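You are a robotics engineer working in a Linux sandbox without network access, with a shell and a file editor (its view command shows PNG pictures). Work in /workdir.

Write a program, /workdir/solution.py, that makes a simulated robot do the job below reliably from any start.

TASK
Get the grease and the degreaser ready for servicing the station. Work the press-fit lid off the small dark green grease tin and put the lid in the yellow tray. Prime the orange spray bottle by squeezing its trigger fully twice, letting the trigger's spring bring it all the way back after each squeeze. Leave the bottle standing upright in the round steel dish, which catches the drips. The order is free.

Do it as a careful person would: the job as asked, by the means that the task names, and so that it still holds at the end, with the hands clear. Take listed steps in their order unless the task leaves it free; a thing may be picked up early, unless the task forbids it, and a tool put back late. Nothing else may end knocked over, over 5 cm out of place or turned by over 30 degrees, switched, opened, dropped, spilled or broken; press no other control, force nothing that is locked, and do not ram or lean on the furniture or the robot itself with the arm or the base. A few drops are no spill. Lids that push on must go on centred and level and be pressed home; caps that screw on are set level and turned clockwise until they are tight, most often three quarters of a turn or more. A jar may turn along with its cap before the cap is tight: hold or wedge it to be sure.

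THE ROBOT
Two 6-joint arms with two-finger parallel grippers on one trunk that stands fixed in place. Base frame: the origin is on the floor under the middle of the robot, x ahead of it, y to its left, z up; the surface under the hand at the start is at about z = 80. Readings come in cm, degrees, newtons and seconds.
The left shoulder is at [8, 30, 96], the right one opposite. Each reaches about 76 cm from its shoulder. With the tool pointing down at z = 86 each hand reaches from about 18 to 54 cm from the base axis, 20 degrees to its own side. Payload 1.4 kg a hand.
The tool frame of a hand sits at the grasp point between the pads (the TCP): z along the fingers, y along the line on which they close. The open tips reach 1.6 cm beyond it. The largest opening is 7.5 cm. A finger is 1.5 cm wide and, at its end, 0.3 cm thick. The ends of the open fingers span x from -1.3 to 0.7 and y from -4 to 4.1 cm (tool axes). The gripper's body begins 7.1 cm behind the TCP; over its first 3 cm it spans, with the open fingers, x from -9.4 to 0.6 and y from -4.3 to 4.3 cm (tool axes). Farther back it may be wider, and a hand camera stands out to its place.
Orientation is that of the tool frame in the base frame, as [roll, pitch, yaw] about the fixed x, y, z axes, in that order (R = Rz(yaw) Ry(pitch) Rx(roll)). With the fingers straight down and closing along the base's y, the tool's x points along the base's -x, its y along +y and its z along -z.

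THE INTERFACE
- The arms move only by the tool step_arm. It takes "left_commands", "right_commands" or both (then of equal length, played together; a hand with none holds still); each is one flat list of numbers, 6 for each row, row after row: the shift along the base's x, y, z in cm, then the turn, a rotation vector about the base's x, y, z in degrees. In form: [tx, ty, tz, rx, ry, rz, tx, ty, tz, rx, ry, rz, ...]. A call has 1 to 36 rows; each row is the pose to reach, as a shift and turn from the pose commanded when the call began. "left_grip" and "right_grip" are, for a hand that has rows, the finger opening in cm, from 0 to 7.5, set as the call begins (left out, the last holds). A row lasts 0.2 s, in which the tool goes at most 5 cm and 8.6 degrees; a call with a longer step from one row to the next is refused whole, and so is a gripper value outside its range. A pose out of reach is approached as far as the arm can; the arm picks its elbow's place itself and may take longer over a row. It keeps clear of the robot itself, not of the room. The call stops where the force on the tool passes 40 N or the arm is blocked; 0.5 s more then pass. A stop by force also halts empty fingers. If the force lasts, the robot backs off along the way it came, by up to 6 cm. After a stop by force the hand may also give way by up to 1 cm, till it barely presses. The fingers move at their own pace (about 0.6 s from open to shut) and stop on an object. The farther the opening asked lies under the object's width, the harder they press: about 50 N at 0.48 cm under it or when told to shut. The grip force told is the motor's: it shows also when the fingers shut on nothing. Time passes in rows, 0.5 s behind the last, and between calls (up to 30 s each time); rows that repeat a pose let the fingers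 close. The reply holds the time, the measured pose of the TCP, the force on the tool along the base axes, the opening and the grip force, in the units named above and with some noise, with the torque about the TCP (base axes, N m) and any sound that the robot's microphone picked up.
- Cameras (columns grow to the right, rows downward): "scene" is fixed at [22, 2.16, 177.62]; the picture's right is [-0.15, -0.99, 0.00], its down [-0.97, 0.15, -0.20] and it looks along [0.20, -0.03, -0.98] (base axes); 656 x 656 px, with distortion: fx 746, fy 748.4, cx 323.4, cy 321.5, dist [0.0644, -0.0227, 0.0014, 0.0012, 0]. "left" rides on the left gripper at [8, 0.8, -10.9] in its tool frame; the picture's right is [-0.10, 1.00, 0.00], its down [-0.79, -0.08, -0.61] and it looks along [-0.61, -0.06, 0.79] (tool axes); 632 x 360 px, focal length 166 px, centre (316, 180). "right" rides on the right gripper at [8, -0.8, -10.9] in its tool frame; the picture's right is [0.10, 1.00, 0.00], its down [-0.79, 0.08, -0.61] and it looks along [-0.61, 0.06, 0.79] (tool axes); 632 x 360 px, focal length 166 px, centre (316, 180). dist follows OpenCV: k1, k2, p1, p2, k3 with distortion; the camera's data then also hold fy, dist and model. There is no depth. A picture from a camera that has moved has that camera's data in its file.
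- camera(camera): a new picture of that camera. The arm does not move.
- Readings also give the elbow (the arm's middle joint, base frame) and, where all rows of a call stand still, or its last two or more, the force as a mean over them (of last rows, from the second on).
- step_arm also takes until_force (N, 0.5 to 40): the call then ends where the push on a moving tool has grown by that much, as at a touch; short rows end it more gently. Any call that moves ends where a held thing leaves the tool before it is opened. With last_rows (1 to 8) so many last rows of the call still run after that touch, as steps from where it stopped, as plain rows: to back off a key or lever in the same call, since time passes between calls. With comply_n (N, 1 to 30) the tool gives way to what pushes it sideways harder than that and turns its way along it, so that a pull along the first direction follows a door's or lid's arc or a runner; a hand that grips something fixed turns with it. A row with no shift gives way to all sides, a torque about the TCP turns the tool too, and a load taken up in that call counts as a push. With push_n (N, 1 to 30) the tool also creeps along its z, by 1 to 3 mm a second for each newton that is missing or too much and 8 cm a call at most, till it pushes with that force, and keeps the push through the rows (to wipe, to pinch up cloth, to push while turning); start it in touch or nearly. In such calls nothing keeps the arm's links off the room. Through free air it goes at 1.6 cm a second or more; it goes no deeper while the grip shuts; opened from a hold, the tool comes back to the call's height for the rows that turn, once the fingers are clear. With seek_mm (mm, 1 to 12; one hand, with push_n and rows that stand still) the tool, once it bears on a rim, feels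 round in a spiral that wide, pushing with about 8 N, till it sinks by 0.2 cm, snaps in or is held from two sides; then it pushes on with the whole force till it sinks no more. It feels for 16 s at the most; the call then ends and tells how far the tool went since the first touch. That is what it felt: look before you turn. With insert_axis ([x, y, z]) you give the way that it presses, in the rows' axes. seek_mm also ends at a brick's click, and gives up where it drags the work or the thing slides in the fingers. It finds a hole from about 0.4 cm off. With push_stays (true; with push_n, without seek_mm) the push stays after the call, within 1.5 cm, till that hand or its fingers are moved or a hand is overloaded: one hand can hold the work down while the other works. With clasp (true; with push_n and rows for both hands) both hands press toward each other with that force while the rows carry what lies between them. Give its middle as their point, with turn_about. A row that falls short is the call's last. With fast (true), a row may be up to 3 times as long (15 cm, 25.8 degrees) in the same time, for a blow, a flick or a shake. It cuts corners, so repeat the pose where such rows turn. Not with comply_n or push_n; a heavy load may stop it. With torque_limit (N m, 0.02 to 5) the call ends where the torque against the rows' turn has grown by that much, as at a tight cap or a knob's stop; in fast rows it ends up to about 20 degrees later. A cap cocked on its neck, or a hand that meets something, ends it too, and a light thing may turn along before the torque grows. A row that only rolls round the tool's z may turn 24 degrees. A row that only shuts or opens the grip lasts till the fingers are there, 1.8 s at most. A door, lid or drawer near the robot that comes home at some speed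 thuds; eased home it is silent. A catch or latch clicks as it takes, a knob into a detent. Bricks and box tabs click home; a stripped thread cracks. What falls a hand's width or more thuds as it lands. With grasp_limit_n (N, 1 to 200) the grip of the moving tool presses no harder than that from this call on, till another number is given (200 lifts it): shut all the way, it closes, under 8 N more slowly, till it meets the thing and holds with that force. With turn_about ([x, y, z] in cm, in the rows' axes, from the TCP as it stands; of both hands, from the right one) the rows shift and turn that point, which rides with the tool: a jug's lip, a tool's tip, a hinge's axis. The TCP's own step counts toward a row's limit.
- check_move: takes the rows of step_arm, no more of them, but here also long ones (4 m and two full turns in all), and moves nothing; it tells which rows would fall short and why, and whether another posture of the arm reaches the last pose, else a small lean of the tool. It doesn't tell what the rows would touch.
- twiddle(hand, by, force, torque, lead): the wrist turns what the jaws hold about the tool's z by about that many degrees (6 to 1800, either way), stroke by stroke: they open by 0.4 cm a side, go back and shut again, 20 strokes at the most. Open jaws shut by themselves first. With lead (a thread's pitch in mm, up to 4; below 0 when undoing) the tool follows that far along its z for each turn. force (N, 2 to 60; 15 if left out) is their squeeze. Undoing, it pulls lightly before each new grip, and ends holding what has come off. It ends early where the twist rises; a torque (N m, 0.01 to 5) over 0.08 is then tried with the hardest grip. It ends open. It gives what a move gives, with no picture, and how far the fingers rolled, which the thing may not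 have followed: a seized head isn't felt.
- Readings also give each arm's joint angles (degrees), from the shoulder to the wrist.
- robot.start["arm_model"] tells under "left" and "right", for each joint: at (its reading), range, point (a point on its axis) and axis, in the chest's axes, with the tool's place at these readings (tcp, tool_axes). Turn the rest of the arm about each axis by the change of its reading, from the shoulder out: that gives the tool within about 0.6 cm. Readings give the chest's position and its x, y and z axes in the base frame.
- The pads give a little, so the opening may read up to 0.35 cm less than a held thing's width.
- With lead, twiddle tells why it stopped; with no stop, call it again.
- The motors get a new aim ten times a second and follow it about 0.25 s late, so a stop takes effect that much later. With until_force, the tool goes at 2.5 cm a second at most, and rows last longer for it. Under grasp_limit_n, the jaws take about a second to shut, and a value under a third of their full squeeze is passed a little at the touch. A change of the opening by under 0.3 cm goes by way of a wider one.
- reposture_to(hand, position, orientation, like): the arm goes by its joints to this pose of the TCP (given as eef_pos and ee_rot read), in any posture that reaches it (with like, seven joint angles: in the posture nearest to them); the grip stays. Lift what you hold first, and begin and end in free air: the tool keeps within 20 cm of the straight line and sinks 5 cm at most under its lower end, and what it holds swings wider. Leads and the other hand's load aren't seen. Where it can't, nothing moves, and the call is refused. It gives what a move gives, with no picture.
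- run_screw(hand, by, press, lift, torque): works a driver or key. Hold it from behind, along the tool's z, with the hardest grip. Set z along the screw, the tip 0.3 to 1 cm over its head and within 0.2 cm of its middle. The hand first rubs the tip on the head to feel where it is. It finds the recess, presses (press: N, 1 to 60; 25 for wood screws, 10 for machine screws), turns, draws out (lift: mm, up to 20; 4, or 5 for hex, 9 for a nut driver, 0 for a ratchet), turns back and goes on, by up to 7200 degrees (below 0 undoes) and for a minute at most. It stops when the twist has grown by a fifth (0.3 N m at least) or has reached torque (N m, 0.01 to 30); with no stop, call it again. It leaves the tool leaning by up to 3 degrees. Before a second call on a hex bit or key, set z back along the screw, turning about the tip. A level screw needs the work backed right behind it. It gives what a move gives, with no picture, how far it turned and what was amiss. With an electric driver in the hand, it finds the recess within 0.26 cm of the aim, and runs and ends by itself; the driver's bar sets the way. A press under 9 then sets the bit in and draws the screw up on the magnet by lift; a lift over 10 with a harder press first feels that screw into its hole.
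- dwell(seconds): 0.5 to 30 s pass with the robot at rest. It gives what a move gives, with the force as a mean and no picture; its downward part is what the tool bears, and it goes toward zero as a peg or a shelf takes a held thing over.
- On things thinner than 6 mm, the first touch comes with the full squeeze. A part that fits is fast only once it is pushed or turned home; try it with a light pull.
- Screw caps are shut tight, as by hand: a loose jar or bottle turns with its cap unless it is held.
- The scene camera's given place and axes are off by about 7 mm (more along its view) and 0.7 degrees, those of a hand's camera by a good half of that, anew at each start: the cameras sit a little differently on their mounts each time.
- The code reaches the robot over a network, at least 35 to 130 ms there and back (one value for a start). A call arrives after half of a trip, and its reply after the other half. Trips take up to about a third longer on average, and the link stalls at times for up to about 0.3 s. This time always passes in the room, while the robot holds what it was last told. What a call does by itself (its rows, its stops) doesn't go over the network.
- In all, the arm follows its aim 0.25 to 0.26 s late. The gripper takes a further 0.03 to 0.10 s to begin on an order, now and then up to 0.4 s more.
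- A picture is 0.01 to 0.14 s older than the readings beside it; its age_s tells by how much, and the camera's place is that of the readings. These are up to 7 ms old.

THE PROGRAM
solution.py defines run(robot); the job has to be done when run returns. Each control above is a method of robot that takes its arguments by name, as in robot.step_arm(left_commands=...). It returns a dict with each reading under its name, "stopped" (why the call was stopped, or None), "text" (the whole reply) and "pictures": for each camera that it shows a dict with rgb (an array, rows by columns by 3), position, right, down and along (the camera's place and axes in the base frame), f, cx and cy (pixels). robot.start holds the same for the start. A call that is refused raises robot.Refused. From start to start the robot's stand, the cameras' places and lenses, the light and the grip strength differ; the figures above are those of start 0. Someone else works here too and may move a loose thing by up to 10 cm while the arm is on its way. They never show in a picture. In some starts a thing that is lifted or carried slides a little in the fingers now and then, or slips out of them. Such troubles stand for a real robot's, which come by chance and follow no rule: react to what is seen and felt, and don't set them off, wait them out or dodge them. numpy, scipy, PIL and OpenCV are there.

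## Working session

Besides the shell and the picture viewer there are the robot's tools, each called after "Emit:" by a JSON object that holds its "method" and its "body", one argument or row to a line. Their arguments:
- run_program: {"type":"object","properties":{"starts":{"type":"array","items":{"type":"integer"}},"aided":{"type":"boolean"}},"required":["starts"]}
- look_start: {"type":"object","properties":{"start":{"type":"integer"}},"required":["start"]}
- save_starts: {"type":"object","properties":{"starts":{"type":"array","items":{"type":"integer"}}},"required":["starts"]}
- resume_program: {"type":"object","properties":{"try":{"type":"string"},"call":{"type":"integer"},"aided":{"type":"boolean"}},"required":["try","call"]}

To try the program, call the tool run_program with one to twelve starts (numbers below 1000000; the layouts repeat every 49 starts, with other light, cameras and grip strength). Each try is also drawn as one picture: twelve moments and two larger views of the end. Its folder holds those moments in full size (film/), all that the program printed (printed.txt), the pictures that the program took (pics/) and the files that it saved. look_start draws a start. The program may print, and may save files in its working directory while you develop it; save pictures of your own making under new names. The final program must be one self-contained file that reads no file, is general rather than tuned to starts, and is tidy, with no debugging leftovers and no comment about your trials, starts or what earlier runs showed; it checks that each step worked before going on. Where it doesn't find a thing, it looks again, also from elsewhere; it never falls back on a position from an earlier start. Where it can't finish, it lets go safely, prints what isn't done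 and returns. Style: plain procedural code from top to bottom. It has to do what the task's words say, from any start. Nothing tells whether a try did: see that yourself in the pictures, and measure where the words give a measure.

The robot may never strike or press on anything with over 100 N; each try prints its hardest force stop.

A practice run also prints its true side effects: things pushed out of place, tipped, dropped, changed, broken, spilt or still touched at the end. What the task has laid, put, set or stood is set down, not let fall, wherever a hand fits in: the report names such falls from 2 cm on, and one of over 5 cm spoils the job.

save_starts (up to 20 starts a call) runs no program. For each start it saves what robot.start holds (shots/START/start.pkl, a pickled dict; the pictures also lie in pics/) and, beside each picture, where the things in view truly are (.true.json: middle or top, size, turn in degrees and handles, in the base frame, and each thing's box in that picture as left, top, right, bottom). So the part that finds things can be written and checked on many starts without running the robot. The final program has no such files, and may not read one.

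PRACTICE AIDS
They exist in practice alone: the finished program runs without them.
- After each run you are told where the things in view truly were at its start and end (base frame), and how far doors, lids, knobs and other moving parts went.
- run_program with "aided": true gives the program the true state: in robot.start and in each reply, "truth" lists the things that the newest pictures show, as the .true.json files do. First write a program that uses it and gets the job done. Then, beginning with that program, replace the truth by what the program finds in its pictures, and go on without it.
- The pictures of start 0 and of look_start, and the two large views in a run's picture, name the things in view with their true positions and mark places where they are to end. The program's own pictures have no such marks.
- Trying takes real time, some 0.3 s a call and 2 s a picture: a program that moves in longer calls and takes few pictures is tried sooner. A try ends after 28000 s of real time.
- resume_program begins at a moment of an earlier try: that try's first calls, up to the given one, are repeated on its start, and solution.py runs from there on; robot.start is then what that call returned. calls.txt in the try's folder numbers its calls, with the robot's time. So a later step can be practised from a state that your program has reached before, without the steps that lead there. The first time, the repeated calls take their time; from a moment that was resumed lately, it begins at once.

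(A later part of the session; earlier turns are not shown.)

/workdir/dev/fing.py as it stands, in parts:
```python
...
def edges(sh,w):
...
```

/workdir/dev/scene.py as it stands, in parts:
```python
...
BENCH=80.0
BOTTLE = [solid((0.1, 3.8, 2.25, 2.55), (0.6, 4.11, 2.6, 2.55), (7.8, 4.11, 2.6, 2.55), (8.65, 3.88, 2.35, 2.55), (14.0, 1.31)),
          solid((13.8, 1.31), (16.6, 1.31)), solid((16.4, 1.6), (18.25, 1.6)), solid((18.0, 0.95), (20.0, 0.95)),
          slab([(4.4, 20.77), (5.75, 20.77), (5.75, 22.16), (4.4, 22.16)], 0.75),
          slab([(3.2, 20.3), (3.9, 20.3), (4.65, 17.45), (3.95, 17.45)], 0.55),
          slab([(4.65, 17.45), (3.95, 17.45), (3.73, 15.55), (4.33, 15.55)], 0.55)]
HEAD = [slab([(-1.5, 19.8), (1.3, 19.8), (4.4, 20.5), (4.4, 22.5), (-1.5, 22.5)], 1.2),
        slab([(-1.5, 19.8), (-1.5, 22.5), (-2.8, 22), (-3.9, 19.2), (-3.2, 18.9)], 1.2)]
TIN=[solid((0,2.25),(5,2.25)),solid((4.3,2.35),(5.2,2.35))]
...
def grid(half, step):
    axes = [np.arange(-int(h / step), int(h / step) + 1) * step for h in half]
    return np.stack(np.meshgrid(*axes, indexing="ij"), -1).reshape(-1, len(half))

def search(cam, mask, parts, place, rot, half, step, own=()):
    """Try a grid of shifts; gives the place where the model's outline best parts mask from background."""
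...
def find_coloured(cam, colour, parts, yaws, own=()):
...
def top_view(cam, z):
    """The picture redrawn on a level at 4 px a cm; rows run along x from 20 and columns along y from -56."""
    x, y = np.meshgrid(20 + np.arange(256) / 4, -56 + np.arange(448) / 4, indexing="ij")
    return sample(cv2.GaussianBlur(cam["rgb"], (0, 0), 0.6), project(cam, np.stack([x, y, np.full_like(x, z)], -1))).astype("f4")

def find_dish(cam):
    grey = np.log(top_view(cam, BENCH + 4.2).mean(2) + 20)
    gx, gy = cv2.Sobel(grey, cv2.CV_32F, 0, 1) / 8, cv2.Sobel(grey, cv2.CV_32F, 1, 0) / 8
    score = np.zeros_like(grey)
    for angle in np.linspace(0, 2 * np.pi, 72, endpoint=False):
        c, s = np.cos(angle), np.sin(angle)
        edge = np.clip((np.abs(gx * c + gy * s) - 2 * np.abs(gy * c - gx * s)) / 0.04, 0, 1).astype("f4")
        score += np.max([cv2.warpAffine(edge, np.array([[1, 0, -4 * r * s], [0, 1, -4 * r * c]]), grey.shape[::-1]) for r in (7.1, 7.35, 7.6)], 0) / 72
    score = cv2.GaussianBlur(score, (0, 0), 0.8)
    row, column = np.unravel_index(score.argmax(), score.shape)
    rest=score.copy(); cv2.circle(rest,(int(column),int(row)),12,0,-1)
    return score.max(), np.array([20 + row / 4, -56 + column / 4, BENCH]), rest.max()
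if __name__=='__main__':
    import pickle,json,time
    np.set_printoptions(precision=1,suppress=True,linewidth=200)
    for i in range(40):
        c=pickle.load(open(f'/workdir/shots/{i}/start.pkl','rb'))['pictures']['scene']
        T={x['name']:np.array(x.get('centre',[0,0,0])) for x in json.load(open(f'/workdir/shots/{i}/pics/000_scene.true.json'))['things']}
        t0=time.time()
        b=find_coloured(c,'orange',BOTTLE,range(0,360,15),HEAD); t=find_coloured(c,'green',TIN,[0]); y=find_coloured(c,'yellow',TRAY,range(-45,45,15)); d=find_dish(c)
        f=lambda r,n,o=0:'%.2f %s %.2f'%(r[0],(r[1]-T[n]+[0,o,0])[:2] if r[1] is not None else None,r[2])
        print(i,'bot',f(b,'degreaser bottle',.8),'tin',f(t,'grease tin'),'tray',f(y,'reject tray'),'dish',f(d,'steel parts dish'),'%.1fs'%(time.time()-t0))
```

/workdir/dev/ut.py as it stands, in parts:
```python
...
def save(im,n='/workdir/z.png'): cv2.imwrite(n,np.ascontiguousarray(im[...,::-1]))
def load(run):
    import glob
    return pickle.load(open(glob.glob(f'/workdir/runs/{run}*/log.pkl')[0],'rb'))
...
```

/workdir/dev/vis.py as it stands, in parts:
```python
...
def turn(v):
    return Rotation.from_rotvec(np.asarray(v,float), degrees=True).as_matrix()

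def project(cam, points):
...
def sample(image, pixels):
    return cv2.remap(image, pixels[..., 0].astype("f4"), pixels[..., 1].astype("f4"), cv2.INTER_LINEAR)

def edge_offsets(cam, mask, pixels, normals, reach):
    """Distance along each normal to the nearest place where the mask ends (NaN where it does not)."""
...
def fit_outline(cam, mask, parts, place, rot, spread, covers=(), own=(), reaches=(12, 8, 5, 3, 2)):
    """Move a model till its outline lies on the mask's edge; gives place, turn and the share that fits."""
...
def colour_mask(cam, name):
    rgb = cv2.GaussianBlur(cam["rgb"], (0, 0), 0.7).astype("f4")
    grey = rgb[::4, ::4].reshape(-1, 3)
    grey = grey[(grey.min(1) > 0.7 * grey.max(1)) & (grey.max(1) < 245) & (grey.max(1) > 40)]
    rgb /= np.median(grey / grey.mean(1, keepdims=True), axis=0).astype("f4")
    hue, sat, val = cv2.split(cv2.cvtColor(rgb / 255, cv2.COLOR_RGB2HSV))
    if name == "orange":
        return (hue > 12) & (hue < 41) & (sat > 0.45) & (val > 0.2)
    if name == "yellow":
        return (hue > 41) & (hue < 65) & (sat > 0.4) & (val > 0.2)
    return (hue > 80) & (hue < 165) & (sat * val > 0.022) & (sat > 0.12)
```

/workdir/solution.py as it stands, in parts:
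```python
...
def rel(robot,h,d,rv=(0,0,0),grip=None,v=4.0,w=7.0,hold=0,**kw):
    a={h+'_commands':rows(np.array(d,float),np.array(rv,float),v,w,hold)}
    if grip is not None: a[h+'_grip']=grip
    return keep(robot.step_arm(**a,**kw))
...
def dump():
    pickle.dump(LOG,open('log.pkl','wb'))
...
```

View /workdir/z.png

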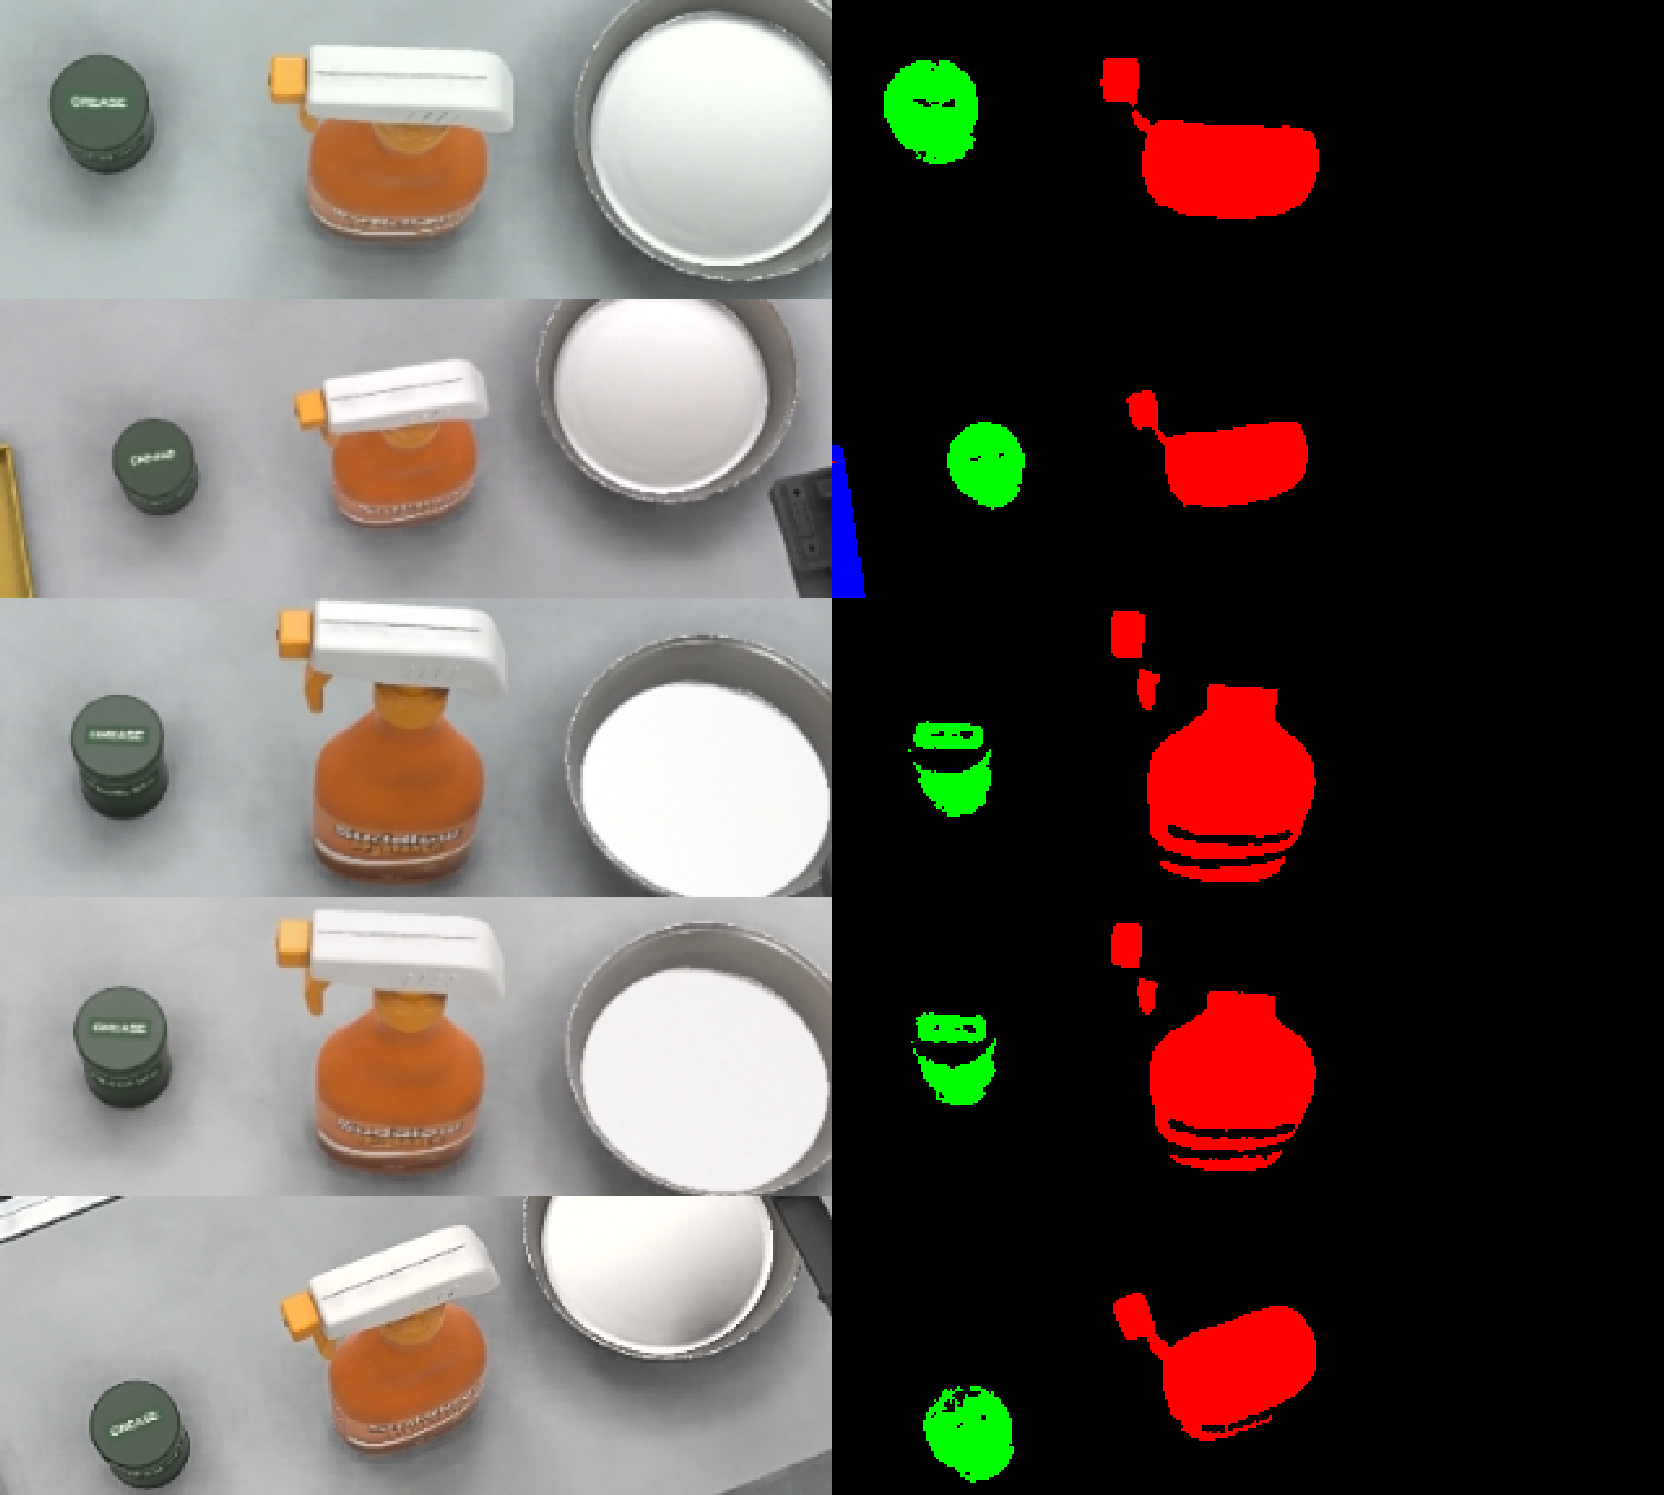

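```bash
cd /workdir/dev && python3 - <<'E'
s=open('vis.py').read()
s=s.replace('''(hue > 12) & (hue < 41) & (sat > 0.45) & (val > 0.2)''','''(hue > 10) & (hue < 41) & (sat > (0.2 if "dist" in cam else 0.4)) & (val > 0.2)''')
s=s.replace('''(hue > 80) & (hue < 165) & (sat * val > 0.022) & (sat > 0.12)''','''(hue > 80) & (hue < 165) & (sat * val > 0.018) & (sat > 0.06)''')
open('vis.py','w').write(s)
s=open('scene.py').read()
s=s.replace('''    score = cv2.GaussianBlur(score, (0, 0), 0.8)
''','''    radius = np.hypot(*np.mgrid[-40:41, -40:41]) / 4
    smooth = ((radius < 3) | ((radius > 8.3) & (radius < 10))).astype("f4")
    score -= cv2.filter2D(np.clip(np.hypot(gx, gy) / 0.04, 0, 1), -1, smooth / smooth.sum())
    score = cv2.GaussianBlur(score, (0, 0), 0.8)
''')
s=s.replace("f=lambda r,n,o=0:'%.2f %s %.2f'%(r[0],(r[1]-T[n]+[0,o,0])[:2] if r[1] is not None else None,r[2])","e=(t[1]-T['grease tin']); f=lambda r,n,o=0:'%.2f %s %.2f'%(r[0],(r[1]-T[n]+[0,o,0]-(e if n!='grease tin' else 0))[:2] if r[1] is not None else None,r[2])")
open('scene.py','w').write(s)
E
python3 scene.py
```

```text
0 bot 0.97 [ 0.1 -0. ] 92.00 tin 1.00 [-0.4 -1.6] 0.00 tray 0.70 [-0.1 -1.1] 0.00 dish 0.34 [0.1 0.1] 0.21 1.6s
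1 bot 1.00 [-0.1  0. ] 90.00 tin 1.00 [0.6 0.1] 0.00 tray 0.99 [0.1 0.2] 0.00 dish 0.27 [ 0.2 -0.1] 0.17 1.4s
2 bot 0.99 [-0.3  0.1] 82.00 tin 1.00 [-1.  0.] 0.00 tray 0.96 [0.3 0.1] -2.00 dish 0.17 [-2.2 46.2] 0.10 1.4s
3 bot 1.00 [-0.1  0.1] 86.00 tin 1.00 [-1.   0.8] 0.00 tray 0.89 [-0.  -0.5] 2.00 dish 0.51 [0.  0.4] 0.32 1.6s
4 bot 0.90 [-0.2  0.1] 92.00 tin 0.99 [ 0.4 -1.1] 0.00 tray 1.00 [-0.   0.5] 0.00 dish 0.33 [-0.1 -0.4] 0.18 1.5s
5 bot 0.91 [ 0. -0.] 94.00 tin 1.00 [ 0.2 -1.6] 0.00 tray 0.80 [-0.   0.2] -2.00 dish 0.37 [-0.5 -0.7] 0.26 1.4s
6 bot 0.99 [-0.1  0.2] 90.00 tin 1.00 [-0.2 -1.2] 0.00 tray 0.69 [ 0.1 -0. ] -2.00 dish 0.24 [0.2 1.2] 0.20 1.4s
7 bot 0.98 [-0.3  0.1] 86.00 tin 1.00 [-0.4 -0.7] 0.00 tray 0.97 [ 0.2 -0.2] 0.00 dish 0.24 [-0.1  0.2] 0.16 1.5s
8 bot 0.96 [-0.3 -0.1] 88.00 tin 1.00 [ 1.2 -0.2] 0.00 tray 0.99 [0.  0.6] 0.00 dish 0.17 [-4.7 69.2] 0.15 1.4s
9 bot 0.99 [-0.6  0.3] 88.00 tin 1.00 [-0.2  0. ] 0.00 tray 0.99 [0.  0.4] 0.00 dish 0.36 [-0.6 -0. ] 0.17 1.5s
10 bot 0.99 [0.  0.1] 92.00 tin 1.00 [-0.3  0.1] 0.00 tray 0.80 [ 0.1 -0.2] 0.00 dish 0.35 [-0.2 -0.1] 0.24 1.8s
11 bot 1.00 [-0.1  0.1] 92.00 tin 1.00 [0.4 0.2] 0.00 tray 0.98 [ 0.2 -0.1] 0.00 dish 0.27 [-0.4  0.3] 0.21 1.8s
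12 bot 0.92 [ 0.2 -0.1] 88.00 tin 1.00 [-1.4  1.5] 0.00 tray 0.89 [-0.1  0.1] 0.00 dish 0.36 [0.1 0.2] 0.29 1.9s
13 bot 0.98 [0. 0.] 92.00 tin 1.00 [0.9 0.8] 0.00 tray 0.99 [0.  0.2] 0.00 dish 0.15 [-0.1 -0. ] 0.11 1.7s
14 bot 0.95 [0.2 0.4] 96.00 tin 1.00 [-0.2 -0.1] 0.00 tray 0.97 [-0.1  0.2] 0.00 dish 0.13 [-0.5 -0.4] 0.13 1.8s
15 bot 0.97 [0.1 0.1] 94.00 tin 1.00 [-0.4 -1.3] 0.00 tray 0.88 [-0.1 -0.2] 0.00 dish 0.37 [ 0.1 -0.2] 0.23 1.6s
16 bot 1.00 [-0.1  0.1] 86.00 tin 1.00 [-0.7 -0.1] 0.00 tray 0.49 [0.  0.1] -2.00 dish 0.38 [ 0.2 -0.2] 0.19 1.7s
17 bot 1.00 [-0.1  0. ] 88.00 tin 1.00 [-0.9 -0. ] 0.00 tray 0.99 [ 0.1 -0.2] 0.00 dish 0.30 [-0.4 -0.2] 0.14 1.6s
18 bot 0.96 [ 0.1 -0. ] 92.00 tin 1.00 [ 1.5 -0.3] 0.00 tray 0.96 [ 0.  -0.4] 0.00 dish 0.21 [-0.  -0.2] 0.17 1.6s
19 bot 0.94 [-0.  -0.1] 90.00 tin 1.00 [-0.6  0.5] 0.00 tray 1.00 [-0.   0.2] -2.00 dish 0.26 [ 0.1 -0.5] 0.18 1.9s
20 bot 0.98 [-0.  0.] 90.00 tin 1.00 [-0.5  0.1] 0.00 tray 0.99 [0.  0.2] 0.00 dish 0.16 [-0.5 -0.3] 0.12 1.8s
21 bot 1.00 [-0.2 -0.4] 90.00 tin 1.00 [0.1 2. ] 0.00 tray 1.00 [-0.2  0. ] 0.00 dish 0.40 [-0.1 -0.7] 0.21 1.5s
22 bot 0.99 [-0.2  0.1] 88.00 tin 1.00 [0.6 0.1] 0.00 tray 0.43 [0.  0.2] -2.00 dish 0.33 [ 0.2 -0.1] 0.17 1.8s
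23 bot 1.00 [-0.1  0.2] 90.00 tin 1.00 [ 0.8 -0.7] 0.00 tray 0.89 [ 0.1 -0.1] 2.00 dish 0.31 [-0.  -0.3] 0.18 1.8s
24 bot 1.00 [0.1 0. ] 90.00 tin 1.00 [-1.1  0.1] 0.00 tray 0.98 [ 0.  -0.2] 0.00 dish 0.31 [-0.1  0.2] 0.28 1.9s
25 bot 0.92 [-0.1 -0. ] 92.00 tin 1.00 [ 1.3 -0.8] 0.00 tray 1.00 [-0. -0.] -2.00 dish 0.29 [-0.1 -0.4] 0.18 1.8s
26 bot 0.95 [-0.1 -0. ] 90.00 tin 1.00 [1.4 1.4] 0.00 tray 0.98 [-0.2 -0. ] 0.00 dish 0.12 [-3.1 42.3] 0.07 1.9s
27 bot 0.97 [-0.2  0. ] 90.00 tin 1.00 [ 0.  -0.6] 0.00 tray 0.98 [-0.1 -0.1] 0.00 dish 0.43 [-0.  -0.6] 0.27 2.0s
28 bot 0.98 [ 0.1 -0.1] 92.00 tin 1.00 [0.3 0.3] 0.00 tray 0.76 [-0.   0.2] -2.00 dish 0.43 [ 0.2 -0.6] 0.28 1.6s
29 bot 0.95 [ 0.1 -0.1] 94.00 tin 1.00 [ 0.9 -0.1] 0.00 tray 0.86 [-0.  -0.2] 2.00 dish 0.33 [ 0.1 -0.4] 0.24 1.7s
30 bot 0.99 [-0.2  0.2] 86.00 tin 1.00 [-0.1 -0.7] 0.00 tray 0.99 [0.  0.3] 0.00 dish 0.12 [-3.9 44.2] 0.09 1.6s
31 bot 0.94 [-0.  -0.2] 96.00 tin 1.00 [2.7 1.6] 0.00 tray 0.89 [0.2 0.3] 0.00 dish 0.45 [-0.2 -0.3] 0.27 1.6s
32 bot 0.93 [ 0.2 -0.4] 90.00 tin 1.00 [-0.3  1.3] 0.00 tray 1.00 [ 0.  -0.1] 0.00 dish 0.48 [ 0.3 -0.3] 0.31 1.6s
33 bot 0.93 [0.1 0.2] 92.00 tin 1.00 [-0.  -0.4] 0.00 tray 0.76 [ 0.4 -0. ] 2.00 dish 0.44 [0.  0.2] 0.31 1.6s
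34 bot 0.98 [ 0.3 -0. ] 92.00 tin 1.00 [-0.  -0.9] 0.00 tray 0.86 [-0.2  0.2] 0.00 dish 0.42 [ 0.8 -0.3] 0.22 1.6s
35 bot 0.99 [-0.2 -0.2] 86.00 tin 1.00 [ 1.5 -0.6] 0.00 tray 0.45 [-0.1  0.3] -2.00 dish 0.37 [ 0.  -0.6] 0.15 2.0s
36 bot 0.99 [-0.  -0.3] 90.00 tin 1.00 [-0.1  0.3] 0.00 tray 0.82 [0.1 0.3] 0.00 dish 0.33 [ 0.3 -0.5] 0.22 1.9s
37 bot 0.99 [-0.1 -0.3] 90.00 tin 1.00 [ 1.5 -0.5] 0.00 tray 1.00 [0.2 0.1] 2.00 dish 0.51 [ 0.  -0.5] 0.23 2.3s
38 bot 1.00 [-0.1  0.1] 90.00 tin 1.00 [-0.4 -0.2] 0.00 tray 0.79 [0.2 0. ] 2.00 dish 0.36 [-0.4 -0.1] 0.28 2.1s
39 bot 1.00 [-0.  0.] 88.00 tin 1.00 [-0.6 -0.6] 0.00 tray 0.81 [0.  0.2] 0.00 dish 0.34 [-0.1  0.1] 0.19 2.1s
```

```bash
cd /workdir/dev && python3 - <<'E'
from scene import *
from ut import save
import pickle,json
ims=[]
for i in (0,1,2,3,4,6,9,10,12,16,21,22,26,27,30,32,34,37):
    c=pickle.load(open(f'/workdir/shots/{i}/start.pkl','rb'))['pictures']['scene']
    T={x['name']:x for x in json.load(open(f'/workdir/shots/{i}/pics/000_scene.true.json'))['things']}
    t=find_coloured(c,'green',TIN,[0]); p=np.array(T['steel parts dish']['centre'])+t[1]-T['grease tin']['centre']
    x,y=np.meshgrid(p[0]+np.arange(-11,11,1/13),p[1]+np.arange(-11,11,1/13),indexing='ij')
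    im=sample(c['rgb'],project(c,np.stack([x,y,0*x+84.2],-1)))
    for a in np.arange(0,6.28,.3): cv2.circle(im,(int(143+7.4*13*np.cos(a)),int(143+7.4*13*np.sin(a))),1,(255,0,0),-1)
    ims.append(im)
save(np.vstack([np.hstack(ims[j*6:j*6+6]) for j in range(3)]))
E
```

```text
(no output)
```

View /workdir/z.png

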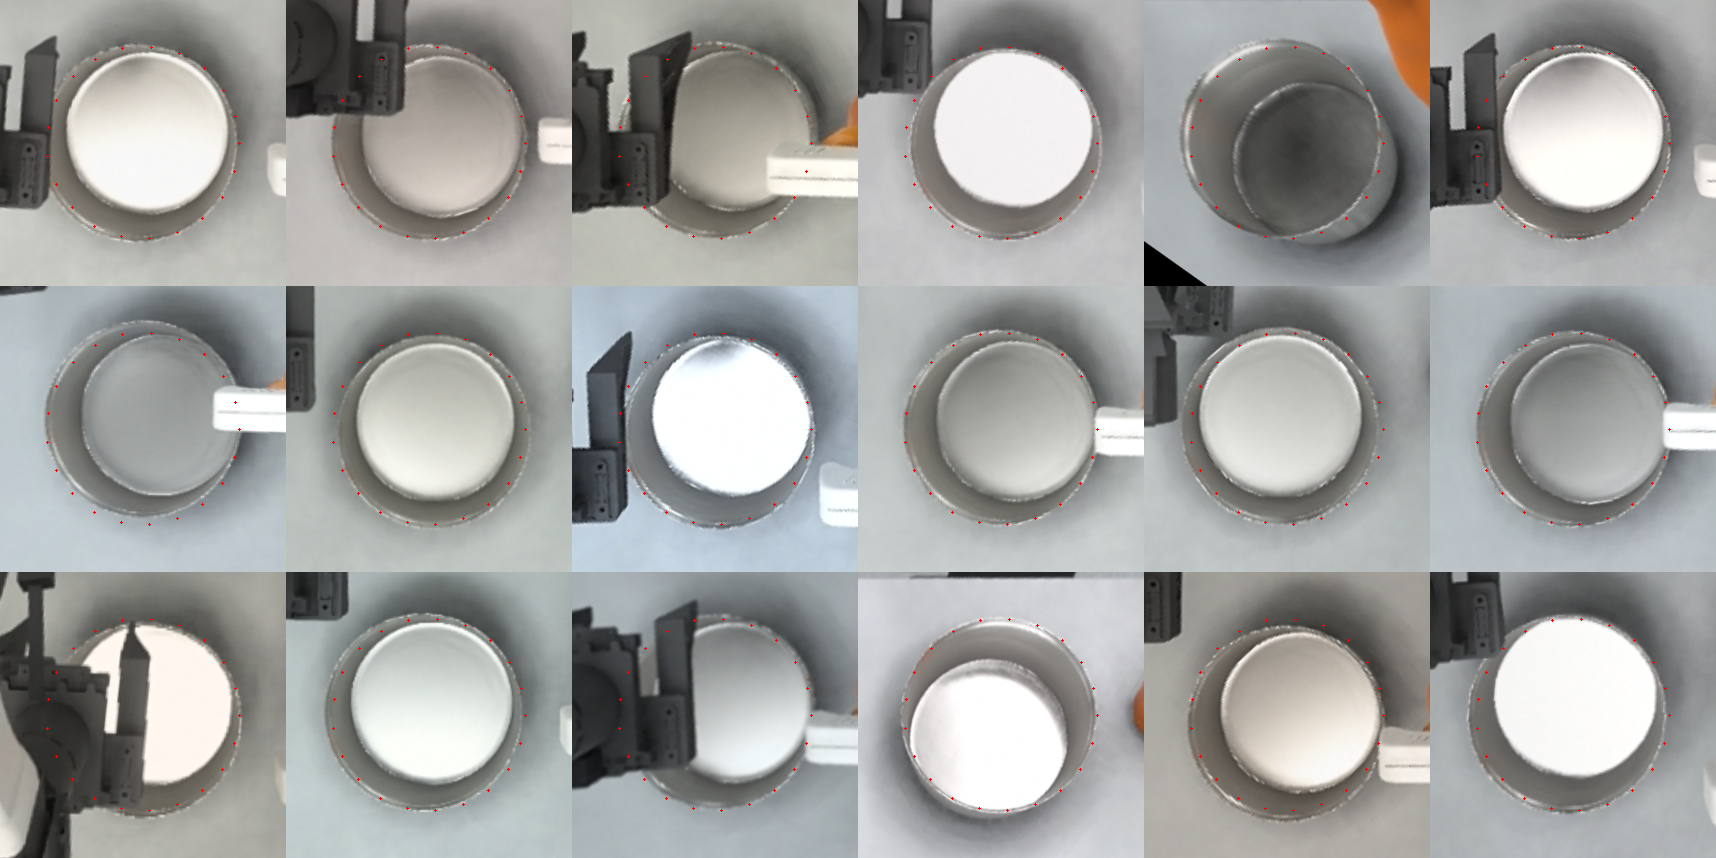

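```bash
cd /workdir/dev && python3 - <<'E'
s=open('scene.py').read()
a=s.index('def find_dish'); b=s.index("if __name__")
s=s[:a]+'''def find_dish(cam):
    """The place whose rim and floor circles run best along the picture's edges."""
    dx, dy = np.mgrid[-34:35, -34:35] / 4
    radius, angle = np.hypot(dx, dy), 2 * np.arctan2(dy, dx)
    grey = np.log(cam["rgb"].mean(2, dtype="f4") + 20)
    fine = dict(cam, rgb=grey - cv2.GaussianBlur(grey, (0, 0), 3))
    score = 0
    for height, size in ((4.2, 7.4), (0.2, 6.2)):
        view = top_view(fine, BENCH + height)
        gx, gy = cv2.Sobel(view, -1, 0, 1) / 8, cv2.Sobel(view, -1, 1, 0) / 8
        xx, yy, xy = (cv2.GaussianBlur(g, (0, 0), 0.8) for g in (gx * gx, gy * gy, gx * gy))
        band = np.exp(-((radius - size) / 0.2) ** 2)
        for field, wave in ((xx - yy, np.cos(angle)), (2 * xy, np.sin(angle))):
            score += cv2.filter2D(field / (xx + yy + 0.02 ** 2), -1, band * wave / band.sum()) / 2
    row, column = np.unravel_index(score.argmax(), score.shape)
    rest=score.copy(); cv2.circle(rest,(int(column),int(row)),12,0,-1)
    return score.max(), np.array([20 + row / 4, -56 + column / 4, BENCH]), rest.max()
'''+s[b:]
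open('scene.py','w').write(s)
E
python3 scene.py | sed 's/bot.*dish//' | paste - - 
```

```text
0  0.80 [ 0.1 -0.2] 0.42 1.1s	1  0.58 [ 0.2 -0.4] 0.36 1.0s
2  0.47 [-0.5 -0.5] 0.38 1.3s	3  0.81 [0.3 0.2] 0.40 1.2s
4  0.70 [-0.6 -0.9] 0.30 1.3s	5  0.79 [ 0.  -0.4] 0.41 1.3s
6  0.76 [-0.1 -0.3] 0.44 1.2s	7  0.56 [-0.1  0.2] 0.40 1.2s
8  0.59 [-0.2 -0.3] 0.38 1.3s	9  0.61 [-0.8 -0.3] 0.39 1.3s
10  0.77 [0.6 0.4] 0.41 1.2s	11  0.65 [-0.1  0.3] 0.43 1.2s
12  0.81 [0.4 0.2] 0.37 1.2s	13  0.47 [-0.1 -0.3] 0.35 1.2s
14  0.55 [ 0.2 -0.1] 0.41 1.1s	15  0.81 [ 0.4 -0.4] 0.40 0.9s
16  0.74 [-0.1 -0.4] 0.35 0.9s	17  0.74 [ 0.1 -0.2] 0.41 1.0s
18  0.74 [ 0.5 -0.2] 0.41 0.8s	19  0.65 [ 0.1 -0.8] 0.42 0.8s
20  0.55 [-0.3 -0.6] 0.42 0.9s	21  0.79 [ 0.1 -0.7] 0.44 0.8s
22  0.66 [-0.1 -0.3] 0.35 0.8s	23  0.68 [ 0.2 -0.5] 0.41 0.9s
24  0.68 [ 0.1 -0.1] 0.46 0.9s	25  0.64 [ 0.2 -0.7] 0.41 0.9s
26  0.49 [0.6 0.1] 0.42 0.9s	27  0.82 [-0.  -0.9] 0.40 0.9s
28  0.81 [ 0.7 -0.6] 0.38 0.9s	29  0.78 [ 0.1 -0.4] 0.41 0.9s
30  0.51 [-0.4 -0.3] 0.43 0.9s	31  0.82 [-0.2 -0.3] 0.44 1.0s
32  0.70 [ 0.1 -0.3] 0.32 1.0s	33  0.82 [ 0.3 -0.3] 0.38 1.0s
34  0.80 [ 0.8 -0.6] 0.38 1.0s	35  0.67 [-0.2 -0.9] 0.35 1.0s
36  0.82 [ 0.3 -0.8] 0.43 0.9s	37  0.81 [ 0.3 -0.5] 0.42 1.2s
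38  0.81 [ 0.1 -0.1] 0.44 1.0s	39  0.75 [-0.4 -0.1] 0.36 1.3s
```

```bash
cd /workdir/dev && python3 - <<'E'
v=open('vis.py').read(); s=open('scene.py').read()
s=s[s.index('BENCH='):s.index("if __name__")]
s=s.replace("    rest=score.copy(); cv2.circle(rest,(int(column),int(row)),12,0,-1)\n","").replace(", rest.max()",", 0.0")
open('a_vision.py','w').write(v+'\n'+s)
E
cat > b_arm.py <<'E'

import pickle #DBG
np.set_printoptions(precision=2,suppress=True,linewidth=200) #DBG
LOG=[] #DBG
def show(h,tag=''): #DBG
    r=now; print(f"{tag:10s}",h[0],'t',r['time_s'],'p',r[h+'_eef_pos'],'F',r[h+'_force'],'T',r[h+'_torque'],'w',r[h+'_gripper_width'],r[h+'_grip_force'],'q',np.round(np.array(r[h+'_joint angles'])[[0,1,3,4,5,6]]).astype(int).tolist(),r['stopped'] or '',[l for l in r['text'].split('\n') if not l.startswith(('left_','right_','chest','time_s')) and 'joints allow' not in l] or '') #DBG
def truth(name): #DBG
    for x in now.get('truth') or []: #DBG
        if x['name']==name: return {k:v for k,v in x.items() if k in('centre','yaw','tilt','now')} #DBG
UP = np.array([0.0, 0.0, 1.0])
now, mounts = {}, {}

class Trouble(Exception):
    pass

def pose(hand):
    return (np.array(now[hand + "_eef_pos"], float),
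            Rotation.from_euler("xyz", now[hand + "_ee_rot"], degrees=True).as_matrix())

def opening(hand):
    return now[hand + "_gripper_width"]

def facing(heading, tilt):
    """Tool axes: fingers tilted up from straight down by tilt, towards heading, closing level."""
    return turn([0, 0, heading]) @ turn([0, -tilt, 0]) @ np.diag([-1.0, 1.0, -1.0])

def play(robot, hand, rows, grip=None, **options):
    options[hand + "_commands"] = [float(x) for x in np.ravel(rows)]
    if grip is not None:
        options[hand + "_grip"] = float(grip)
    now.update(robot.step_arm(**options))
    if now["stopped"] and "until_force" not in options:
        show(hand,'STOP') #DBG
        raise Trouble(f"the {hand} arm was stopped: {now['stopped']}")

def shift(robot, hand, by, spin=(0, 0, 0), pace=3.5, rest=0, **options):
    step = np.r_[by, spin].astype(float)
    count = int(np.clip(np.ceil(max(np.linalg.norm(by) / pace, np.linalg.norm(spin) / min(7, 3 * pace))), 1, 36 - rest))
    play(robot, hand, np.minimum(np.arange(1, count + rest + 1) / count, 1)[:, None] * step, **options)

def move(robot, hand, place, rot=None, **options):
    here, turned = pose(hand)
    spin = np.zeros(3) if rot is None else Rotation.from_matrix(rot @ turned.T).as_rotvec(degrees=True)
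    shift(robot, hand, np.asarray(place) - here, spin, **options)

def settle(robot, hand, place, rot, within=0.15, **options):
    """Move, then make up for what friction and sag have left."""
    for _ in range(4):
        move(robot, hand, place, rot, **options)
        print('   settle',pose(hand)[0]-place,Rotation.from_matrix(rot @ pose(hand)[1].T).as_rotvec(degrees=True)) #DBG
        if np.linalg.norm(pose(hand)[0] - place) < within:
            break

def grip(robot, hand, width, force=200, rest=3):
    shift(robot, hand, np.zeros(3), grip=width, grasp_limit_n=force, rest=rest)

def hand_camera(hand, rgb, place, rot):
    mount = mounts[hand]
    return dict(mount, rgb=rgb, position=place + rot @ mount["position"],
                **{axis: rot @ mount[axis] for axis in ("right", "down", "along")})

def look(robot, name):
    reply = robot.camera(camera=name)
    if 'truth' in reply: now['truth']=reply['truth'] #DBG
    cam = reply["pictures"][name]
    if name != "scene":
        cam = hand_camera(name, cam["rgb"], *pose(name))
    LOG.append((name,{k:v for k,v in cam.items() if k!='rgb'},{k:v for k,v in now.items() if k not in('pictures','arm_model')},cam['rgb'])) #DBG
    return cam

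def finger_edges(width):
    """Points on the fingers' outline in tool axes, each with a second point further out."""
    lines = [((0.6, 0.25, 1.6), (0.6, 0.72, -1.05), 10, 0.15, 0.95, 1), ((0.6, 0.72, -1.05), (0.6, 2.38, -5), 14, 0.05, 0.9, 1),
             ((-0.7, 0.03, 1.6), (-2.1, 0.01, -0.3), 7, 0.1, 1, -1), ((-2.1, 0.01, -0.3), (-5.5, 0.21, -4.3), 7, 0.1, 0.6, -1)]
    points, along, out = [], [], []
    for side in (-1, 1):
        for a, b, count, first, last, way in lines:
            a, b = (np.array([x, side * (width / 2 + y), z]) for x, y, z in (a, b))
            points += [a + (b - a) * share for share in np.linspace(first, last, count)]
            along += [b - a] * count
            out += [[0, side * way, 0]] * count
        points += [[0.6, side * (width / 2 + y), 1.6] for y in (0.06, 0.1, 0.14)]
        along += [[0, 1, 0]] * 3
        out += [[0, 0, 1]] * 3
    return np.array(points), np.array(along), np.array(out)

def calibrate(hand, picture):
    """Find from the fingers' outline where the hand's camera sits on its mount."""
    place, rot = pose(hand)
    cam = dict(picture, position=rot.T @ (picture["position"] - place),
               **{axis: rot.T @ picture[axis] for axis in ("right", "down", "along")})
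    value = cv2.GaussianBlur(cam["rgb"], (0, 0), 0.7).max(2)
    dark = value < 1.5 * np.median(value[280:320, 270:360]) + 12
    points, along, out = finger_edges(opening(hand))
    pixels = project(cam, points)
    normals = (project(cam, points + 0.01 * along) - pixels)[:, ::-1] * [1, -1]
    normals *= np.sign((normals * (project(cam, points + 0.1 * out) - pixels)).sum(1))[:, None] / np.linalg.norm(normals, axis=1)[:, None]
    shifts = grid((1.4, 1.4, 1.4), 0.15)
    tried, soft = project(cam, points + shifts[:, None]), cv2.GaussianBlur(dark.astype("f4"), (0, 0), 1)
    error = shifts[(sample(soft, tried - 2 * normals) - sample(soft, tried + 2 * normals)).mean(1).argmax()]
    for reach in (3, 2):
        pixels = project(cam, points + error)
        offsets = edge_offsets(cam, dark, pixels, normals, reach)
        hit, edge = np.isfinite(offsets), pixels + normals * offsets[:, None]
        error = least_squares(lambda e: np.r_[((project(cam, points + e) - edge) * normals).sum(1)[hit], e / 2],
                              error, loss="cauchy", f_scale=0.5).x
    mounts[hand] = dict(cam, position=cam["position"] - error)
    print('calib',hand,error,hit.mean()) #DBG
    return hit.mean() > 0.7

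def finger_blades(hand):
    """The two fingers as convex bodies in the base frame."""
    place, rot = pose(hand)
    corners = np.array([[0.6, 0, 1.6], [-0.7, 0, 1.6], [0.6, 0.25, 1.6], [0.6, 0, -6.5], [0.6, 2.6, -5], [-7, 0, -6.5], [-7, 2.6, -6.5]])
    return [(corners + [0, opening(hand) / 2, 0]) * [1, side, 1] @ rot.T + place for side in (-1, 1)]

def sight(cam, hand, colour, parts, place, rot, half, spread, own=()):
    """Find a thing near its expected pose in a hand camera's picture."""
    mask = colour_mask(cam, colour)
    _, place = search(cam, mask, parts, place, rot, half, 0.5, own)
    middle = np.array([0, 0, np.vstack(parts)[:, 2].mean()])
    place, rot, good = fit_outline(cam, mask, [p - middle for p in parts], place + rot @ middle, rot, spread,
                                   finger_blades(hand), [o - middle for o in own])
    return place - rot @ middle, rot, good
E
cat > e2.py <<'E'

def bottle_grasp(place, rot, along, height, back):
    way = rot[:, 1] * np.sign(rot[:, 1] @ (place - [6, -30, 0]))
    return place + along * rot[:, 0] + height * rot[:, 2] - back * way, np.c_[-rot[:, 2], np.cross(rot[:, 2], way), way]

def see_bottle(robot, place, rot, half=(1,1,1),tag=''):
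    cam=look(robot,'right')
    place,rot,good=sight(cam,'right','orange',BOTTLE,place,rot,half,[3,3,3,5,5,5],HEAD)
    p,r=pose('right')
    print(tag,'bottle',place+17*rot[:,2],Rotation.from_matrix(rot@turn([0,0,-90])).as_rotvec(degrees=True),'%.2f'%good,'tcp in bottle',rot.T@(p-place),truth('degreaser bottle'),truth('degreaser bottle trigger'))
    return place,rot

def run(robot):
  try:
    now.update(robot.start)
    for h in('left','right'): calibrate(h,robot.start['pictures'][h])
    move(robot,'right',[33,-34,99],facing(0,15))
    move(robot,'right',[33,-34,100],facing(0,80))
    cam=look(robot,'scene')
    _,B,yaw=find_coloured(cam,'orange',BOTTLE,range(0,360,15),HEAD); sc,D,_=find_dish(cam)
    print(B,yaw,D,sc); B0=B.copy()
    Rb=turn([0,0,yaw])
    move(robot,'right',*bottle_grasp(B,Rb,0,16.2,9)); show('right')
    B,Rb=see_bottle(robot,B,Rb,(3,4,3))
    settle(robot,'right',*bottle_grasp(B,Rb,0,16.2,4),grip=4.75); show('right')
    B,Rb=see_bottle(robot,B,Rb)
    settle(robot,'right',*bottle_grasp(B,Rb,0,16.2,2.6),pace=1); show('right')
    settle(robot,'right',*bottle_grasp(B,Rb,0,16.2,0.5),pace=1); show('right')
    B,Rb=see_bottle(robot,B,Rb)
    grip(robot,'right',0,30,rest=5); show('right','grip')
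    B,Rb=see_bottle(robot,B,Rb)
    p0,r0=pose('right'); rel=r0.T@(B-p0),r0.T@Rb
    def held(tag):
        p,r=pose('right'); return see_bottle(robot,p+r@rel[0],r@rel[1],tag=tag)
    move(robot,'right',p0+[0,0,7],r0,pace=1.5); show('right','lift'); held('lift')
    move(robot,'right',p0+D-B0+[0,0,7],r0,pace=2); show('right','over'); held('over')
    settle(robot,'right',p0+D-B0+[0,0,5.5],r0,pace=2); show('right','over'); held('over'); look(robot,'scene')
    shift(robot,'right',[0,0,-3],pace=1); show('right'); held('')
    for k in range(7):
        shift(robot,'right',[0,0,-.6],pace=.3,rest=2); show('right'); B,Rb=held('')
    grip(robot,'right',4.75); show('right','open'); B,Rb=held('')
    p,r=pose('right'); shift(robot,'right',-5*r[:,2],pace=1.5); show('right')
    B,Rb=see_bottle(robot,B,Rb)
    settle(robot,'right',*bottle_grasp(B,Rb,1.52,16.3,3),grip=7.5); show('right')
    B,Rb=see_bottle(robot,B,Rb)
    settle(robot,'right',*bottle_grasp(B,Rb,1.52,16.3,0.5),pace=1); show('right')
    B,Rb=see_bottle(robot,B,Rb)
    for f in (6,12,20,30,200):
        grip(robot,'right',0,f,rest=5); show('right',str(f)); see_bottle(robot,B,Rb)
    grip(robot,'right',7.5,rest=5); show('right','open'); see_bottle(robot,B,Rb)
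    grip(robot,'right',0,30,rest=7); show('right',str(f)); see_bottle(robot,B,Rb)
    grip(robot,'right',7.5,rest=5); show('right','open'); see_bottle(robot,B,Rb)
    p,r=pose('right'); shift(robot,'right',-9*r[:,2],pace=2); show('right')
    see_bottle(robot,B,Rb); look(robot,'scene')
  finally:
    pickle.dump(LOG,open('log.pkl','wb'))
E
cat a_vision.py b_arm.py e2.py > ../solution.py
```

```text
(no output)
```

Emit:
{"method": "run_program", "body": {
  "starts": [0],
  "aided": true
}}

```text
start 0: the program ran to its end; ended at 67 s after 71 calls; force stops 0; side effects: none; picture: runs/004_start0/film.png
truly, at the start (base frame, cm): grease tin middle [48.2, 9.0, 82.5], turned -90.0 degrees; degreaser bottle trigger middle [45.2, -1.1, 98.0], turned to -0.0 degrees (shut 0.0, open 20.0); degreaser bottle middle [45.2, -4.2, 91.2], turned -90.0 degrees; parts dish top [48.0, -21.0, 81.4], turned -90.0 degrees; reject tray middle [46.0, 23.0, 80.6], turned -90.0 degrees; steel parts dish middle [48.0, -21.0, 82.1], turned -90.0 degrees; grease tin lid middle [48.2, 9.0, 84.8], turned -90.0 degrees; spare end cap middle [66.5, 28.7, 80.7], turned -90.0 degrees; wide-bore cylinder body middle [66.6, 35.5, 81.5], turned 82.0 degrees; spare end cap middle [66.5, 23.7, 80.7], turned -90.0 degrees; wide-bore cylinder body middle [66.4, 40.4, 81.5], turned -136.0 degrees; upper coils middle [71.5, 29.9, 81.7], slid to 0.0 (shut 0.0, open 0.8); upper coils middle [71.5, 27.5, 81.7], slid to 0.0 (shut 0.0, open 0.8); coil spring middle [71.5, 29.9, 80.9], turned 153.0 degrees; coil spring middle [71.5, 27.5, 80.9], turned -12.0 degrees; upper coils middle [71.2, 22.5, 81.7], slid to 0.0 (shut 0.0, open 0.8)
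truly, at the end (base frame, cm): grease tin middle [48.2, 9.0, 82.5], turned -90.0 degrees; degreaser bottle trigger middle [47.0, -18.7, 99.4], turned to -0.0 degrees (shut 0.0, open 20.0); degreaser bottle middle [48.3, -21.4, 92.6], turned -65.0 degrees; reject tray middle [46.0, 23.0, 80.6], turned -90.0 degrees; steel parts dish middle [48.0, -21.0, 82.1], turned -90.0 degrees; grease tin lid middle [48.2, 9.0, 84.8], turned -90.0 degrees; spare end cap middle [66.5, 28.7, 80.7], turned -90.0 degrees; wide-bore cylinder body middle [66.6, 35.5, 81.5], turned 82.0 degrees; spare end cap middle [66.5, 23.7, 80.7], turned -90.0 degrees; wide-bore cylinder body middle [66.4, 40.4, 81.5], turned -136.0 degrees; wide-bore cylinder body middle [66.5, 45.7, 81.5], turned 46.0 degrees; upper coils middle [71.5, 29.9, 81.7], slid to 0.0 (shut 0.0, open 0.8); upper coils middle [71.5, 27.5, 81.7], slid to 0.0 (shut 0.0, open 0.8); coil spring middle [71.5, 29.9, 80.9], turned 153.0 degrees; coil spring middle [71.5, 27.5, 80.9], turned -12.0 degrees; upper coils middle [71.2, 22.5, 81.7], slid to 0.0 (shut 0.0, open 0.8)
truly, parts that move: degreaser bottle trigger turns from 0 (shut) to 20 (open) degrees: -0 at the start, -0 to 20 on the way, -0 at the end; upper coils slides from 0 (shut) to 8 (open) mm: 0 at the start, 0 to 0 on the way, 0 at the end
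q [14, 6, 150, -62, 95, -4]  
 bottle [ 50.06 -22.04  97.51] [-4.11  2.76  8.87] 0.79 tcp in bottle [ 1.36  0.69 15.91] {'centre': [48.9, -21.3, 92.7], 'yaw': -79.0, 'tilt': 1} {'centre': [48.4, -18.5, 99.4], 'now': 4.7}
20         r t 52.9 p [49.16, -21.01, 96.37] F [-2.6, -0.8, -0.1] T [-0.08, -0.09, 0.01] w 5.29 19.5 q [14, 6, 150, -62, 95, -4]  ['heard: click']
 bottle [ 49.96 -21.8   97.48] [-3.9   2.61  8.45] 0.90 tcp in bottle [ 0.97  0.62 15.92] {'centre': [48.9, -21.1, 92.7], 'yaw': -79.0, 'tilt': 1} {'centre': [48.5, -18.9, 99.4], 'now': 20.0}
30         r t 54.9 p [49.16, -21.0, 96.36] F [-2.4, -0.4, 1.9] T [-0.08, 0.03, -0.02] w 5.24 29.2 q [14, 6, 150, -62, 95, -4]  
 bottle [ 49.94 -21.8   97.47] [-3.93  2.51  8.63] 0.89 tcp in bottle [ 0.98  0.59 15.92] {'centre': [48.9, -21.1, 92.7], 'yaw': -79.0, 'tilt': 1} {'centre': [48.5, -18.9, 99.4], 'now': 20.0}
200        r t 57.0 p [49.17, -21.02, 96.36] F [-1.4, -0.8, 0.8] T [-0.12, 0.07, -0.01] w 5.24 48.9 q [14, 6, 150, -62, 95, -4]  
 bottle [ 49.98 -21.81  97.46] [-3.95  2.7   9.2 ] 0.90 tcp in bottle [ 0.98  0.61 15.93] {'centre': [48.9, -21.1, 92.7], 'yaw': -79.0, 'tilt': 1} {'centre': [48.5, -18.9, 99.4], 'now': 20.0}
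open       r t 59.3 p [49.12, -20.75, 96.35] F [-1.2, -0.8, 0.8] T [-0.01, 0.0, 0.02] w 7.49 0.0 q [14, 6, 150, -62, 94, -4]  
 bottle [ 49.62 -22.18  97.6 ] [-4.34  1.56 21.4 ] 0.77 tcp in bottle [ 1.59 -0.11 15.86] {'centre': [48.4, -21.5, 92.6], 'yaw': -69.0, 'tilt': 0} {'centre': [47.3, -18.6, 99.4], 'now': -0.0}
200        r t 62.8 p [49.17, -21.0, 96.3] F [-1.1, 0.4, 1.0] T [-0.17, 0.0, -0.06] w 5.29 29.2 q [14, 7, 150, -62, 95, -5]  ['heard: click']
 bottle [ 49.47 -21.89  97.5 ] [-3.28  0.47 11.16] 0.87 tcp in bottle [ 1.    0.11 15.85] {'centre': [48.3, -21.2, 92.6], 'yaw': -66.0, 'tilt': 0} {'centre': [47.4, -19.1, 99.4], 'now': 20.0}
open       r t 65.1 p [49.13, -20.77, 96.38] F [-0.9, -0.5, 1.1] T [-0.05, 0.04, -0.01] w 7.47 0.1 q [14, 7, 150, -62, 94, -4]  
 bottle [ 49.56 -22.12  97.59] [-3.78  0.94 17.05] 0.72 tcp in bottle [ 1.49 -0.02 15.88] {'centre': [48.3, -21.4, 92.6], 'yaw': -65.0, 'tilt': 0} {'centre': [47.0, -18.6, 99.4], 'now': -0.0}
           r t 67.0 p [40.68, -22.14, 97.58] F [3.1, -0.5, -1.5] T [-0.02, -0.07, 0.06] w 7.47 0.0 q [16, -16, 167, -58, 96, -4]  
 bottle [ 49.36 -22.04  97.28] [-3.92 -0.07 19.13] 0.89 tcp in bottle [ 2.73  8.23 17.41] {'centre': [48.3, -21.4, 92.6], 'yaw': -65.0, 'tilt': 0} {'centre': [47.0, -18.7, 99.4], 'now': -0.0}
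```

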